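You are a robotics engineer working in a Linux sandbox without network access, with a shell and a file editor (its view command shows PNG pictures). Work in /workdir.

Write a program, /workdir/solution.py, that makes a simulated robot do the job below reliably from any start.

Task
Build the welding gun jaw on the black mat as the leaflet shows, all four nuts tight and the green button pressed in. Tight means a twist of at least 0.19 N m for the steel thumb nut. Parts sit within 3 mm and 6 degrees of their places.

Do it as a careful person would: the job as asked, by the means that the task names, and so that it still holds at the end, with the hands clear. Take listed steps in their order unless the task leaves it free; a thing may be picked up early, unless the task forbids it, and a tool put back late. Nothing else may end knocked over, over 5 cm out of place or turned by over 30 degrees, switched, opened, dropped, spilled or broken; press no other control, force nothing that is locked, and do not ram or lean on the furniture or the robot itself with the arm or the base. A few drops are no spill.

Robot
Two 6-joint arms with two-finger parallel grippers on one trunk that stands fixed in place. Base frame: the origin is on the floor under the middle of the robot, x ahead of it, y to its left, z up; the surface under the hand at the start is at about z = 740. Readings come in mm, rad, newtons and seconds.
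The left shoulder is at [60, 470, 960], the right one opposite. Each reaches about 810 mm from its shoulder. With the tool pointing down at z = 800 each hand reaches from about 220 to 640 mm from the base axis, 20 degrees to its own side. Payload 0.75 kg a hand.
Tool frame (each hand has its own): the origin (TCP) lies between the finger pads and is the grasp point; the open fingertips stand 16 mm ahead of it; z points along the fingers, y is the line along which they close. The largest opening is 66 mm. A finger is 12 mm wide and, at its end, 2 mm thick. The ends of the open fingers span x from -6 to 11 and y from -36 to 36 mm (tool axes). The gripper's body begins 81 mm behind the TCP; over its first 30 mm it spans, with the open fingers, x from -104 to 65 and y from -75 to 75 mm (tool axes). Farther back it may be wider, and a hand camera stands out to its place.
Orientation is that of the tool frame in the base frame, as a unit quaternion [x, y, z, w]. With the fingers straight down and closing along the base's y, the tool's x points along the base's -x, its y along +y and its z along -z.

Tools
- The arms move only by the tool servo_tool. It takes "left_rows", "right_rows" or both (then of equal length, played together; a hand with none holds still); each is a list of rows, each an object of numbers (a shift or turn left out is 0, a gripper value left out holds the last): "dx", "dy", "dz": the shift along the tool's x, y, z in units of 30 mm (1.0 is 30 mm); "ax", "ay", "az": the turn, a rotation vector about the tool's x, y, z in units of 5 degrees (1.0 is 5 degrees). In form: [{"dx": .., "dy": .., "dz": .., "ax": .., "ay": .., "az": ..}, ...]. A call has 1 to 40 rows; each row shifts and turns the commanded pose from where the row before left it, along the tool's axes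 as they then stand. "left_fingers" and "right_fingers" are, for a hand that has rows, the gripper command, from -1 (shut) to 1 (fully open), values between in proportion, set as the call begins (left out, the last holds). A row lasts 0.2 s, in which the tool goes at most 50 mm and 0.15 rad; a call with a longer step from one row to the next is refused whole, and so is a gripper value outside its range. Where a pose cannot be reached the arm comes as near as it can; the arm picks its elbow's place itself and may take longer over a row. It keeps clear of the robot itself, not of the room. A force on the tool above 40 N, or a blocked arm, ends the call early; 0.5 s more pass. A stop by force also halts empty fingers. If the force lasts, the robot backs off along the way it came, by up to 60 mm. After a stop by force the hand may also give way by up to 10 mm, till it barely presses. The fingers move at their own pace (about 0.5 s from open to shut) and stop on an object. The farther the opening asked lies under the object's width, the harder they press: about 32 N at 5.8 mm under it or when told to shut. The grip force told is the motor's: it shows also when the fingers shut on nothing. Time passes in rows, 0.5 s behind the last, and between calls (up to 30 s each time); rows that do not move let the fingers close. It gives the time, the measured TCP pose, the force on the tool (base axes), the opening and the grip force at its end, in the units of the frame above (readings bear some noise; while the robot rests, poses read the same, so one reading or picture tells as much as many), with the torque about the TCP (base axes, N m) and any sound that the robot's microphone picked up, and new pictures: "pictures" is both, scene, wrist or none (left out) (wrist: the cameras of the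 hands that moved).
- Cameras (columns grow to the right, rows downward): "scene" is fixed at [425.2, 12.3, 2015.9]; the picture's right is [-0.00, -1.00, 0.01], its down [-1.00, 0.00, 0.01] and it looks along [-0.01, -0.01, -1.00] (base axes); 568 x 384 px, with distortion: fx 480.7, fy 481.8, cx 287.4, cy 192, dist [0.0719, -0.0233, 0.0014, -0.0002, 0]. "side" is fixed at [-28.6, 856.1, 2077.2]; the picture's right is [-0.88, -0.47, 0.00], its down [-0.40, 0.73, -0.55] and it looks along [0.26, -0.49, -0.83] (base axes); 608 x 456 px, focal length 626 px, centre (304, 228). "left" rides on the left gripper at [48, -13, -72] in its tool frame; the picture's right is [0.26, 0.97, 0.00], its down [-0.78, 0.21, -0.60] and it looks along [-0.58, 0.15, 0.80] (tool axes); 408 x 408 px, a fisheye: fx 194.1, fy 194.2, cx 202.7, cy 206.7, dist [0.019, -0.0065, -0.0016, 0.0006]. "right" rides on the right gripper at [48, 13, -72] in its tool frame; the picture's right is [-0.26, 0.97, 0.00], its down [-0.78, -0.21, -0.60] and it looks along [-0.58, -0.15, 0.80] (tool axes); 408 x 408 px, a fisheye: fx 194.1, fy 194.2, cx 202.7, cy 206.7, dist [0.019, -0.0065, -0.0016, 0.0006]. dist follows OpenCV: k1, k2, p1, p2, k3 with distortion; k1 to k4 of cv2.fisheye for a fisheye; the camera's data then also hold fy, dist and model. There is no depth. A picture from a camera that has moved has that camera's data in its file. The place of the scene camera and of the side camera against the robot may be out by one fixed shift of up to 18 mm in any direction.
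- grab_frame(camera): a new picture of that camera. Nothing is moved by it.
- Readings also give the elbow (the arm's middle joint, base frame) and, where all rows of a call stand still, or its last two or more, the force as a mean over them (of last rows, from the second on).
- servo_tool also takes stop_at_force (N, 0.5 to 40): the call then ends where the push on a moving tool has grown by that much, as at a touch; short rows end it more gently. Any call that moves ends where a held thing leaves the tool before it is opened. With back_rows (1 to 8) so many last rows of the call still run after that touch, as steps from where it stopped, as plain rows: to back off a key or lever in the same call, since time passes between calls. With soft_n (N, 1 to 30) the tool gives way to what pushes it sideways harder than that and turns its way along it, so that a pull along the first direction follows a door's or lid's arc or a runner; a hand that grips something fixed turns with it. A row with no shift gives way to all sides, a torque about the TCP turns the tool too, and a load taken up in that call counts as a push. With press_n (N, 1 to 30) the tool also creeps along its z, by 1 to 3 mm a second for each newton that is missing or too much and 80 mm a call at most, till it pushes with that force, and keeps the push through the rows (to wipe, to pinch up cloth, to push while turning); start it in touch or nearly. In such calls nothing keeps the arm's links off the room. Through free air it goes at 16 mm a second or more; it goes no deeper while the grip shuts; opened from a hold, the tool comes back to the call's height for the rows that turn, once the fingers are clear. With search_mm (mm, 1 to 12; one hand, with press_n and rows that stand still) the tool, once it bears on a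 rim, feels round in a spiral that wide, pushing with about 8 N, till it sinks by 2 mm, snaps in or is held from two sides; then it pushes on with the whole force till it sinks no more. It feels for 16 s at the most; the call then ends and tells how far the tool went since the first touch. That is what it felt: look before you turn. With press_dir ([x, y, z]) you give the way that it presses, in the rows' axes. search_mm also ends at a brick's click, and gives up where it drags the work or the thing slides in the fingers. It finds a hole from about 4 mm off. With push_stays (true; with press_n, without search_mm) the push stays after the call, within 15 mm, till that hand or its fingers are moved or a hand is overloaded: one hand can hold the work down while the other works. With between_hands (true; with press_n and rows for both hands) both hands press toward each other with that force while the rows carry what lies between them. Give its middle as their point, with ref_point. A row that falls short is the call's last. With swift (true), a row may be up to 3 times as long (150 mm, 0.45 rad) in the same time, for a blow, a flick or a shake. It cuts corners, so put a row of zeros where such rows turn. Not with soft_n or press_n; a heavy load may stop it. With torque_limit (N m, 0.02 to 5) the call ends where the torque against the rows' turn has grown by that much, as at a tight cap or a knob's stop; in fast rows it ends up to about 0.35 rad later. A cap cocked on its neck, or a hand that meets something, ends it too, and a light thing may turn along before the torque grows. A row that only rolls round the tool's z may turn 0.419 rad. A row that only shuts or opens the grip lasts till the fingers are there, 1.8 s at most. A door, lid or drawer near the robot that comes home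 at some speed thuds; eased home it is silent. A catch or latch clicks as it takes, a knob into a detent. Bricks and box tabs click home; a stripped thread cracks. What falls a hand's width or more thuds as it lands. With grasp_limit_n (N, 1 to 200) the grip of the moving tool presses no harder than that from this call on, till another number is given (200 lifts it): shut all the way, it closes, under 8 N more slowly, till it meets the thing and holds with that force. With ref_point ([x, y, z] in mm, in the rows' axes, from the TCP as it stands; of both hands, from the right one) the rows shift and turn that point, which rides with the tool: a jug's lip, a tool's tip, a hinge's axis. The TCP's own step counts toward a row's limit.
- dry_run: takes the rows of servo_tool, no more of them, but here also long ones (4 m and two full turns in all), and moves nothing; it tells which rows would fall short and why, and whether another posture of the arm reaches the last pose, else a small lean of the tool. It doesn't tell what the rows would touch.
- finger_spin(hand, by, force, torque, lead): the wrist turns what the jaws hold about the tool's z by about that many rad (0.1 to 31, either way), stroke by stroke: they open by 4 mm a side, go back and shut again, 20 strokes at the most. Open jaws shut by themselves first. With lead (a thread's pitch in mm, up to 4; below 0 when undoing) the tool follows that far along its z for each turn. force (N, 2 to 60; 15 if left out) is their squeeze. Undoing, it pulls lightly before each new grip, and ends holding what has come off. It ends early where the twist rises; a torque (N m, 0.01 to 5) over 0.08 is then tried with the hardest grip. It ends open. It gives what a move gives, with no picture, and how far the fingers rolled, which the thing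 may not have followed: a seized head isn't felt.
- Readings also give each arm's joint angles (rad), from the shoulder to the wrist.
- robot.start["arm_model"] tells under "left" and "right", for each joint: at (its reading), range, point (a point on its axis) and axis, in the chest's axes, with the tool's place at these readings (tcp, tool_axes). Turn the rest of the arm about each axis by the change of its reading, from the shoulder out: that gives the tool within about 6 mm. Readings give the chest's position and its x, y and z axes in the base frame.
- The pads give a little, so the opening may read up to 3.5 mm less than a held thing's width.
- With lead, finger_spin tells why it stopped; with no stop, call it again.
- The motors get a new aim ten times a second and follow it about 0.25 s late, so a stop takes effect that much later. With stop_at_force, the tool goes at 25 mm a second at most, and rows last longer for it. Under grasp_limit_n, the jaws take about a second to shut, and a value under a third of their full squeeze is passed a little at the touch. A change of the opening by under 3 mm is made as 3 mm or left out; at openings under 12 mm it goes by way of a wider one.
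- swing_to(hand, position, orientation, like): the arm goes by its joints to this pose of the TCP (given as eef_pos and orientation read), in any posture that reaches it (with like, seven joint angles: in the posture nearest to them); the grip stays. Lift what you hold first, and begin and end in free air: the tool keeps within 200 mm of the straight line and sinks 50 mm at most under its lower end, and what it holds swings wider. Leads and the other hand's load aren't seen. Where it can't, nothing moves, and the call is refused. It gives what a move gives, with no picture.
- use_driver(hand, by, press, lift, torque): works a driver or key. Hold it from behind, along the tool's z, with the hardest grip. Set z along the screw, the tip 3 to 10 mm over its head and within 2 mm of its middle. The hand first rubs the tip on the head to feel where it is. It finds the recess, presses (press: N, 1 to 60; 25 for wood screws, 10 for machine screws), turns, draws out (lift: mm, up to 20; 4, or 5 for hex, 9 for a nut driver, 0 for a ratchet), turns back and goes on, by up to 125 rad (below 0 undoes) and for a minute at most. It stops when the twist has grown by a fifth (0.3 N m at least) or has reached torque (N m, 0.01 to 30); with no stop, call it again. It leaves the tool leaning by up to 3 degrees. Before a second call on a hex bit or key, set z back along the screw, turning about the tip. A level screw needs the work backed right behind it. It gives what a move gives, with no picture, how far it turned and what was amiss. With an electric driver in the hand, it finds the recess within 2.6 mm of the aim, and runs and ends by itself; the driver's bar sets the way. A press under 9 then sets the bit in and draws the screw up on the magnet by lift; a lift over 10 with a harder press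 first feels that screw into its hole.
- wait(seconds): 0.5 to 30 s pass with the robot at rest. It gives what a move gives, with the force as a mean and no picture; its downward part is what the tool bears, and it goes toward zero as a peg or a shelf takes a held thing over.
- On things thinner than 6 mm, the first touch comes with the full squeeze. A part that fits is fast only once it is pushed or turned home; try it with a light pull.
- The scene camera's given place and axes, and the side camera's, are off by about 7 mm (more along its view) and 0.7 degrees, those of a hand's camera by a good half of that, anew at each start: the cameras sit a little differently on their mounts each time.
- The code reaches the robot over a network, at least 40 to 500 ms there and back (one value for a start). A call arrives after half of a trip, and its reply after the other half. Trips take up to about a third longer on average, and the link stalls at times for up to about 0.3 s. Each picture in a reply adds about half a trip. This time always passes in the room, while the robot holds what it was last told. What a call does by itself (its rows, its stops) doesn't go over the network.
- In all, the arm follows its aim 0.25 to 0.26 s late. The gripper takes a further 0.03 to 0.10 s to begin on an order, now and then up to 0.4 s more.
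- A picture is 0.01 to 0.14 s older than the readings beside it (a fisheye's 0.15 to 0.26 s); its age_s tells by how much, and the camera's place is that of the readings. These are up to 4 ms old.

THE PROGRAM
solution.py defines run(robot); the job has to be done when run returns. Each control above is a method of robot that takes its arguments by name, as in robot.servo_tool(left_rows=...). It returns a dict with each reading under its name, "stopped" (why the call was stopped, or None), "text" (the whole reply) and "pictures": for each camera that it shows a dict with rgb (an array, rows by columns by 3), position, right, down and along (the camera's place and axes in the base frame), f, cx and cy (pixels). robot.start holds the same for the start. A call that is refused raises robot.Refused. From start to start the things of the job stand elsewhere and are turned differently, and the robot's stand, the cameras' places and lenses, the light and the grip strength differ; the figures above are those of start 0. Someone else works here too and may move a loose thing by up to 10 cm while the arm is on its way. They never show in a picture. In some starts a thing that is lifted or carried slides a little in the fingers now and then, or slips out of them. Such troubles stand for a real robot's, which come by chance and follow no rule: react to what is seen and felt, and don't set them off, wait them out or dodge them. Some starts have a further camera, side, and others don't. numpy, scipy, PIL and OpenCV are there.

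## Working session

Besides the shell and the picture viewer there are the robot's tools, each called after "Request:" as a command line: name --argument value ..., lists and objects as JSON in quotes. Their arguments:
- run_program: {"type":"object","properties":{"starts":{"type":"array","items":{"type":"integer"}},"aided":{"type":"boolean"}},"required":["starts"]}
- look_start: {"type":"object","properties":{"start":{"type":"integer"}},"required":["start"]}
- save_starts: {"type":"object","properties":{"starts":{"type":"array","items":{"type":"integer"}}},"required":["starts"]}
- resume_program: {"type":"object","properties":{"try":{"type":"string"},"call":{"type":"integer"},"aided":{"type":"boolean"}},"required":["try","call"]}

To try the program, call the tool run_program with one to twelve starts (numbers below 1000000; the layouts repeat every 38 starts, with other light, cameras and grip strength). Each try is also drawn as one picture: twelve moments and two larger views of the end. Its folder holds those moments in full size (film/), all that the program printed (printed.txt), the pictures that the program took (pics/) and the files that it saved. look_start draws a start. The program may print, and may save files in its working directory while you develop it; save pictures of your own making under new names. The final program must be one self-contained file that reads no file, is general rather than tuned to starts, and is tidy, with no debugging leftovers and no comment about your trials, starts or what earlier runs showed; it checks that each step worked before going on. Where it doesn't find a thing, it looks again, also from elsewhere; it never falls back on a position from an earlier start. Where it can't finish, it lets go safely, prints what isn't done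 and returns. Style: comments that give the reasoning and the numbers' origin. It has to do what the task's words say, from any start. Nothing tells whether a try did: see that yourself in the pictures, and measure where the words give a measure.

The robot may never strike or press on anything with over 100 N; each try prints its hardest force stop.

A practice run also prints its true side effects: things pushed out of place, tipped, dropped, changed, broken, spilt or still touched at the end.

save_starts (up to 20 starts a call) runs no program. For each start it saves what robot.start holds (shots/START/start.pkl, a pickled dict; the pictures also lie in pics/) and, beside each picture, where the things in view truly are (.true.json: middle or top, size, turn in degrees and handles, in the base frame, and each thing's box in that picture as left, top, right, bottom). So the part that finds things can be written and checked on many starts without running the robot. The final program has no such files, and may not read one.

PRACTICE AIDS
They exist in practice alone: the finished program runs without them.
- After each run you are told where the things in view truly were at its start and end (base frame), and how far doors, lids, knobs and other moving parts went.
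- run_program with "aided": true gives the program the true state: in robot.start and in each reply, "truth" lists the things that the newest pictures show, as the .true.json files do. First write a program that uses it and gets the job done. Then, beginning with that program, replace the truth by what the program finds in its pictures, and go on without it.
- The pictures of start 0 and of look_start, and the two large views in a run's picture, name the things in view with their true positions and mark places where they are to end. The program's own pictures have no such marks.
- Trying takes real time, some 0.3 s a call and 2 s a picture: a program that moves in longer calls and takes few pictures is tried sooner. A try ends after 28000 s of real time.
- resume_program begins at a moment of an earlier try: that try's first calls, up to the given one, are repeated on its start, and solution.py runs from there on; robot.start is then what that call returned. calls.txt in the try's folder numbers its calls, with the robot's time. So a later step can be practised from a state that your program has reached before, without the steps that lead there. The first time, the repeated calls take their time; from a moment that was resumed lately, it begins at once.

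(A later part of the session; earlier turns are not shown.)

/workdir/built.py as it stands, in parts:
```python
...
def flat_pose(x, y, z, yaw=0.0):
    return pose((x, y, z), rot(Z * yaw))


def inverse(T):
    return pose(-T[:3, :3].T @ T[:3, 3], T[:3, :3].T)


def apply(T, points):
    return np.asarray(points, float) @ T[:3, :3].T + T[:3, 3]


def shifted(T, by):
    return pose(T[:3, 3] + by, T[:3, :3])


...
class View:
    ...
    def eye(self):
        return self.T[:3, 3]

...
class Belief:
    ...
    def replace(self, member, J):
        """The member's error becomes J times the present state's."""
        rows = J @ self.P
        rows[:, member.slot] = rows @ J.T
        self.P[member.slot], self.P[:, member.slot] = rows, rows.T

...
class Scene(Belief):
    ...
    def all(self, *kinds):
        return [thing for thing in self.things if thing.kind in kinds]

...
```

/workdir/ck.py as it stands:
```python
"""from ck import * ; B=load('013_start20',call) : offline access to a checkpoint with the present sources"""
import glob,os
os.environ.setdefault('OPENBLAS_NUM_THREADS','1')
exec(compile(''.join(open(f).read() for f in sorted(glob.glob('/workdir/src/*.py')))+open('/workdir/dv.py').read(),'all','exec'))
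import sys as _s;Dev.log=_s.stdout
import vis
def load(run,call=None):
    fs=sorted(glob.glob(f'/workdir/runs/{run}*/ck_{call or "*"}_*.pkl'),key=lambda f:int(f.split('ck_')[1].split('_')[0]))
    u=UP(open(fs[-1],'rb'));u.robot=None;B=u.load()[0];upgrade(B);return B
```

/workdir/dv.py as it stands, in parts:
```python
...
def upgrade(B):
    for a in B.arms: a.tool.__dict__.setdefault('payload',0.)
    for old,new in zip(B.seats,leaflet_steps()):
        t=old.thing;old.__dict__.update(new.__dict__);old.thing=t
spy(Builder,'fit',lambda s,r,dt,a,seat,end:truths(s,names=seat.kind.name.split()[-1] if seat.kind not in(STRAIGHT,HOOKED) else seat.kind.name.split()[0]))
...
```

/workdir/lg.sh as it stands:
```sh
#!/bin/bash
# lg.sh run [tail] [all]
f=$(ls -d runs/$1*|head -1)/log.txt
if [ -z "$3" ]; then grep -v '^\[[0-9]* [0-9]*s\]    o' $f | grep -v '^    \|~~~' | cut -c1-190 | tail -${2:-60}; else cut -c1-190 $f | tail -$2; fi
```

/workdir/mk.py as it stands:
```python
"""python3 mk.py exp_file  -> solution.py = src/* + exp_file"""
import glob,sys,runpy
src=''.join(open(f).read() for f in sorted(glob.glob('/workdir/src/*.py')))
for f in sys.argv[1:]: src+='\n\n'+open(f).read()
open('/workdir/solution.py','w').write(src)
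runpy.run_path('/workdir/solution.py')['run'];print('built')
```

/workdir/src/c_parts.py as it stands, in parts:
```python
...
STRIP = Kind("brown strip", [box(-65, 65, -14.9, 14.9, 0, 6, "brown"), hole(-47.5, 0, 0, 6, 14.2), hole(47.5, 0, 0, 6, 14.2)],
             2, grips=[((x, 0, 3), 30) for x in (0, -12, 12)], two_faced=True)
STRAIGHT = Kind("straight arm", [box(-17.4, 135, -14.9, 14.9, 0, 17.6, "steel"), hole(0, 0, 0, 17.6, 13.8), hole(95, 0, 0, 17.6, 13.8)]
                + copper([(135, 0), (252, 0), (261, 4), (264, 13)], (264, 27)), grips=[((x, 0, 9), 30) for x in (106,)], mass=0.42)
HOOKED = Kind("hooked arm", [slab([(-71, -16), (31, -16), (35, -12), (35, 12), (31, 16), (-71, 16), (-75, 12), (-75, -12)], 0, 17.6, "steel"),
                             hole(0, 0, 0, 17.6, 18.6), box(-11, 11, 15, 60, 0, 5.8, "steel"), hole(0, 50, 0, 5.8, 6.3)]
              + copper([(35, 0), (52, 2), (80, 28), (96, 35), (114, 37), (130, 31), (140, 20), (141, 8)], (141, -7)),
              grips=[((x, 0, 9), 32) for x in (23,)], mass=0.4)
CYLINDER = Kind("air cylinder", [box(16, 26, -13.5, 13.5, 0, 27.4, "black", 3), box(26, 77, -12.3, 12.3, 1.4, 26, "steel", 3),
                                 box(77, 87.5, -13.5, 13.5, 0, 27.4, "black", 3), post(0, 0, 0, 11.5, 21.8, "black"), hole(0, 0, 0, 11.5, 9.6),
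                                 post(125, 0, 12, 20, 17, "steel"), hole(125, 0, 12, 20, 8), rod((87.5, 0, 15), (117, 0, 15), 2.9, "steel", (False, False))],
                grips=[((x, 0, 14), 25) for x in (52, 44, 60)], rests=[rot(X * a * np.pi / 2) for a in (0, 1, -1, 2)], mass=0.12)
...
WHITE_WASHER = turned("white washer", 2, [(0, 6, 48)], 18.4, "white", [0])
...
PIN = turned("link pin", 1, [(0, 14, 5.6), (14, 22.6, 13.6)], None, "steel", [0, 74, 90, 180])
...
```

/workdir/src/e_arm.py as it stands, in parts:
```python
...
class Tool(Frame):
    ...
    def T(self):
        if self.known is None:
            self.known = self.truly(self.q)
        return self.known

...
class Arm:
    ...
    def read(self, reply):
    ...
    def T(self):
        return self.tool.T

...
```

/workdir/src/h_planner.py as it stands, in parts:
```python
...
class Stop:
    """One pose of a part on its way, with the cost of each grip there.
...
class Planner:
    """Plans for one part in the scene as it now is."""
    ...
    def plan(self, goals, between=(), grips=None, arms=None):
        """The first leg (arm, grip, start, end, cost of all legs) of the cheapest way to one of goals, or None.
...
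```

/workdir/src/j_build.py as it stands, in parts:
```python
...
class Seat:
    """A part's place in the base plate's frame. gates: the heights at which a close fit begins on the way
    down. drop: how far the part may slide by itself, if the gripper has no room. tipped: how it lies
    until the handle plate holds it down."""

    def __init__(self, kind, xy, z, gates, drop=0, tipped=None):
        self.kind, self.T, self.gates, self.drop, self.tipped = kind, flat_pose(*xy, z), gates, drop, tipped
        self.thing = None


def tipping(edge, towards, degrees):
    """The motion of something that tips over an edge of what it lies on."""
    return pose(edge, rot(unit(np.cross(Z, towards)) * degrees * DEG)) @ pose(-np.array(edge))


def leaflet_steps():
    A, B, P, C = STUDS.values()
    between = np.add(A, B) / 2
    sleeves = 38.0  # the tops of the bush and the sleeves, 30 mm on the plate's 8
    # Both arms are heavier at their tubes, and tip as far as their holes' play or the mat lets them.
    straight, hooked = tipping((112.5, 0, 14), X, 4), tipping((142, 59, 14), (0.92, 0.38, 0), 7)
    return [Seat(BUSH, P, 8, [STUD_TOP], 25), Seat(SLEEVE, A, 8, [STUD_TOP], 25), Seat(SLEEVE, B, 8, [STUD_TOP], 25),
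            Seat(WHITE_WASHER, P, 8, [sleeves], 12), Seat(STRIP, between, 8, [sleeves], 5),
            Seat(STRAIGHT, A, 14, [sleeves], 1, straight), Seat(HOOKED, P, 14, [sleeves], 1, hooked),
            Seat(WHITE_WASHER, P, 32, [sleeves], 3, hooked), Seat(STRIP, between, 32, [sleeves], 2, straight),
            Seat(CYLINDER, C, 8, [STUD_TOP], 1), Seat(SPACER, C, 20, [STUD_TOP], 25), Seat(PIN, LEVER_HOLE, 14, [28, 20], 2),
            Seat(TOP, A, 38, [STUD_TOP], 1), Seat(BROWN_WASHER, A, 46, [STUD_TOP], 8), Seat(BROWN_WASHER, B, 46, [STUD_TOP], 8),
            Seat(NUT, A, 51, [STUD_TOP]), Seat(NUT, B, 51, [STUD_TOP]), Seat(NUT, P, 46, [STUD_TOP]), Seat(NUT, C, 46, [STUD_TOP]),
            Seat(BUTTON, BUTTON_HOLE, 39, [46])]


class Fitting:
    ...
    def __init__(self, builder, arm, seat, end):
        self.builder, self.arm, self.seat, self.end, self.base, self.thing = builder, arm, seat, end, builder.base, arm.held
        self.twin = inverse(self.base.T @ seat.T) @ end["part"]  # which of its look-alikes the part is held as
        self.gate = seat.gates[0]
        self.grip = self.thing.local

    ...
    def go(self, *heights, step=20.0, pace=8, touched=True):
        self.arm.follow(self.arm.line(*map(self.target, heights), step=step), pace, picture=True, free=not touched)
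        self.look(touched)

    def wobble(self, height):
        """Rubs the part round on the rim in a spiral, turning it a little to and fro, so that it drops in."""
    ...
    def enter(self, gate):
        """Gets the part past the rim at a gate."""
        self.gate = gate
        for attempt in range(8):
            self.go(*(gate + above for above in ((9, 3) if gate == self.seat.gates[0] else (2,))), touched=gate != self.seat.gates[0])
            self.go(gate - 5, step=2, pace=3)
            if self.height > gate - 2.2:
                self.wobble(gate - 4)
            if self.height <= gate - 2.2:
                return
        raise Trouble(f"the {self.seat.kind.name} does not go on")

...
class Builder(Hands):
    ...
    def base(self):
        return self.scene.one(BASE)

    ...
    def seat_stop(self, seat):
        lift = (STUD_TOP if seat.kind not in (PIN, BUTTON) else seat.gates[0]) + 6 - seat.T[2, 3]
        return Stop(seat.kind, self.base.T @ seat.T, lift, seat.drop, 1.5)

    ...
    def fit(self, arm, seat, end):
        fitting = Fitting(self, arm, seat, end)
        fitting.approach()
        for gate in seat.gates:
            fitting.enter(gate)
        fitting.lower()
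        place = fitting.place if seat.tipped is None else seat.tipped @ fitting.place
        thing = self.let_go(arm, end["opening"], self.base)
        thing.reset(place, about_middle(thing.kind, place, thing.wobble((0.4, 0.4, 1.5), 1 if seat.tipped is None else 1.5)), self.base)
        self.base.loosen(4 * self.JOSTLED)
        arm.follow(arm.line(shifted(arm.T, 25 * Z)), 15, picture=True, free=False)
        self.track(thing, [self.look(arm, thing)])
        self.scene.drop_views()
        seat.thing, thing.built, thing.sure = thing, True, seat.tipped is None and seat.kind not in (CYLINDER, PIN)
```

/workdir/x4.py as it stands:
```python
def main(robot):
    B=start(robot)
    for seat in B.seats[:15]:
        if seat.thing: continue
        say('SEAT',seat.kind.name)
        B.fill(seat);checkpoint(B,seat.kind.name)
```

```bash
cd /workdir; ./lg.sh 021 150 | grep -v "CHECK\|confirm"
```

```text
[165 0s] restored /workdir/runs/020_start1/ck_165_508.9.pkl 0.017999999999999905
[165 0s] SEAT white washer
[169 524s]   plan left cost 1.64 tilt 22 q6 -90 open 64 rise 0.0  -> GOAL [454. -46. 775.] tilt 23 q6 9 open 64 rise 1.9  cpu0.1
[173 532s]   hold w45.5 mid [ 3.77  0.   11.46]
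[174 535s]   plan left cost 1.58  -> GOAL [454. -46. 775.] tilt 23 q6 9 open 62 rise 3.7  cpu0.0
[175 542s]      gate 38.0 h 77.7 miss [-7.15 -2.88 -0.34  0.75  0.51]
[176 544s]      gate 38.0 h 62.9 miss [-0.63 -2.94 -0.29  0.42 -0.02]
[177 546s]      gate 38.0 h 40.6 miss [-0.31  1.68  0.72 -0.51 -0.08]
[178 548s]      gate 38.0 h 36.9 miss [ 1.5   2.13  0.31 -0.55  0.33]
[178 548s]      wobble
[179 552s]      gate 38.0 h 36.3 miss [ 0.58  1.43  0.18 -0.48  0.08]
[180 555s]      gate 38.0 h 39.9 miss [ 0.06  0.44  0.37 -0.05  0.03]
[181 557s]      gate 38.0 h 35.7 miss [ 0.97  0.76  0.31 -0.26 -0.05]
[183 561s]   RESULT [1.42 1.03 0.8 ] tilt 5.6 base [403.19  75.01] -89.8
[183 561s]     TRUE white thrust washer [125.3  51.3  37.2] yaw 165.0 tilt 6 foot/top [30.7 44.7]
[183 561s]     TRUE white thrust washer [124.2  50.3  11.2] yaw -165.0 tilt 1 foot/top [ 8.7 14.7]
[183 561s] SEAT brown strip
[187 577s]   plan NONE cpu0.4
[187 577s]   plan NONE cpu6.1
[187 577s] Traceback (most recent call last):
  File "solution.py", line 2397, in run
  File "solution.py", line 2422, in main
  File "solution.py", line 2289, in fill
  File "solution.py", line 2264, in carry
<run_path>.Trouble: there is no way to move the brown strip
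```

```bash
cd /workdir; python3 - <<'E'
p='src/j_build.py';s=open(p).read()
s=s.replace('''    down. drop: how far the part may slide by itself, if the gripper has no room. tipped: how it lies
    until the handle plate holds it down."""

    def __init__(self, kind, xy, z, gates, drop=0, tipped=None):
        self.kind, self.T, self.gates, self.drop, self.tipped = kind, flat_pose(*xy, z), gates, drop, tipped
        self.thing = None
''','''    down. drop: how far the part may slide by itself, if the gripper has no room. tips: how it is
    expected to tip until the handle plate holds it down. on: the tipping seat that it lies on."""

    def __init__(self, kind, xy, z, gates, drop=0, tips=None, on=None):
        self.kind, self.T, self.gates, self.drop, self.tips, self.on = kind, flat_pose(*xy, z), gates, drop, tips, on
        self.thing = None

    @property
    def tipped(self):
        if self.on:
            return self.on.thing.local @ inverse(self.on.T)
        return np.eye(4) if self.tips is None else self.tips

    @property
    def steady(self):
        return self.on is None and self.tips is None and self.kind not in (CYLINDER, PIN)
''')
s=s.replace('''    straight, hooked = tipping((112.5, 0, 14), X, 4), tipping((142, 59, 14), (0.92, 0.38, 0), 7)
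''','''    straight = Seat(STRAIGHT, A, 14, [sleeves], 1, tipping((112.5, 0, 14), X, 4))
    hooked = Seat(HOOKED, P, 14, [sleeves], 1, tipping((142, 59, 14), (0.92, 0.38, 0), 6.5))
''')
s=s.replace('''Seat(STRIP, between, 8, [sleeves], 5),
            Seat(STRAIGHT, A, 14, [sleeves], 1, straight), Seat(HOOKED, P, 14, [sleeves], 1, hooked),
            Seat(WHITE_WASHER, P, 32, [sleeves], 3, hooked), Seat(STRIP, between, 32, [sleeves], 2, straight),''','''Seat(STRIP, between, 8, [sleeves], 5), straight, hooked,
            Seat(WHITE_WASHER, P, 32, [sleeves], 2, on=hooked), Seat(STRIP, between, 32, [sleeves], 2, on=straight),''')
s=s.replace('''        return Stop(seat.kind, self.base.T @ seat.T, lift, seat.drop, 1.5)''','''        raised = apply(seat.tipped, seat.T[:3, 3])[2] - seat.T[2, 3] + 1 if seat.on else 0
        return Stop(seat.kind, self.base.T @ shifted(seat.T, raised * Z), lift, seat.drop, 1.5)''')
s=s.replace('''        self.twin = inverse(self.base.T @ seat.T) @ end["part"]  # which of its look-alikes the part is held as''','''        self.twin = inverse(builder.seat_stop(seat).T) @ end["part"]  # which of its look-alikes the part is held as''')
s=s.replace('''        place = fitting.place if seat.tipped is None else seat.tipped @ fitting.place
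''','''        place = seat.tipped @ fitting.place
''')
s=s.replace("1 if seat.tipped is None else 1.5","1 if seat.steady else 1.5")
s=s.replace("True, seat.tipped is None and seat.kind not in (CYLINDER, PIN)","True, seat.steady")
s=s.replace('''            self.go(gate - 5, step=2, pace=3)
            if self.height > gate - 2.2:
                self.wobble(gate - 4)''','''            depth = 8 if self.seat.on else 5  # the arm pushes with about 1.5 N for each mm that it falls short
            self.go(gate - depth, step=2, pace=3)
            if self.height > gate - 2.2:
                self.wobble(gate - depth + 1)''')
open(p,'w').write(s)
p='dv.py';s=open(p).read()
s=s.replace("t=old.thing;old.__dict__.update(new.__dict__);old.thing=t","t=old.thing;old.__dict__.clear();old.__dict__.update(new.__dict__);old.thing=t\n    B.seats[7].on=B.seats[6];B.seats[8].on=B.seats[5]")
open(p,'w').write(s)
E
python3 mk.py dv.py x4.py; cat > t25.py <<'E'
from ck import *
B=load('021_start1');t=[x for x in B.scene.all(STRIP) if not x.built][0]
P=Planner(B.scene,B.arms,t)
g=B.seat_stop(B.seats[8]);P.plan([g])
E
python3 t25.py
```

```text
built
[0 0s]   plan right cost 1.34 tilt 8 q6 -47 open 46 rise 0.0  -> GOAL [403.  28. 783.] tilt 7 q6 141 open 46 rise 0.0  cpu0.1
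```

```bash
cd /workdir && ls && wc -l src/*
```

```text
aid.py
built.py
bundle.pkl
bundle.py
bundle2.pkl
ck.py
dev.py
dv.py
exp_base.py
fing.pkl
fing.py
fing2.pkl
kin.py
lg.sh
mk.py
mo.py
models_dev.py
pics
runs
shots
solution.py
src
start0
t1.py
t10.py
t11.py
t12.py
t13.py
t14.py
t15.py
t16.py
t17.py
t18.py
t19.py
t2.py
t20.py
t21.py
t22.py
t23.py
t24.py
t25.py
t26.py
t27.py
t28.py
t3.py
t4.py
t5.py
t6.py
t7.py
t8.py
t9.py
tab.py
v
vis.py
x1.py
x2.py
x3.py
x4.py
x5.py
xl.py
   265 src/a_geometry.py
   155 src/b_camera.py
   114 src/c_parts.py
   223 src/d_belief.py
   266 src/e_arm.py
   122 src/f_eyes.py
   489 src/g_finder.py
   241 src/h_planner.py
   212 src/i_hands.py
   233 src/j_build.py
  2320 total
```

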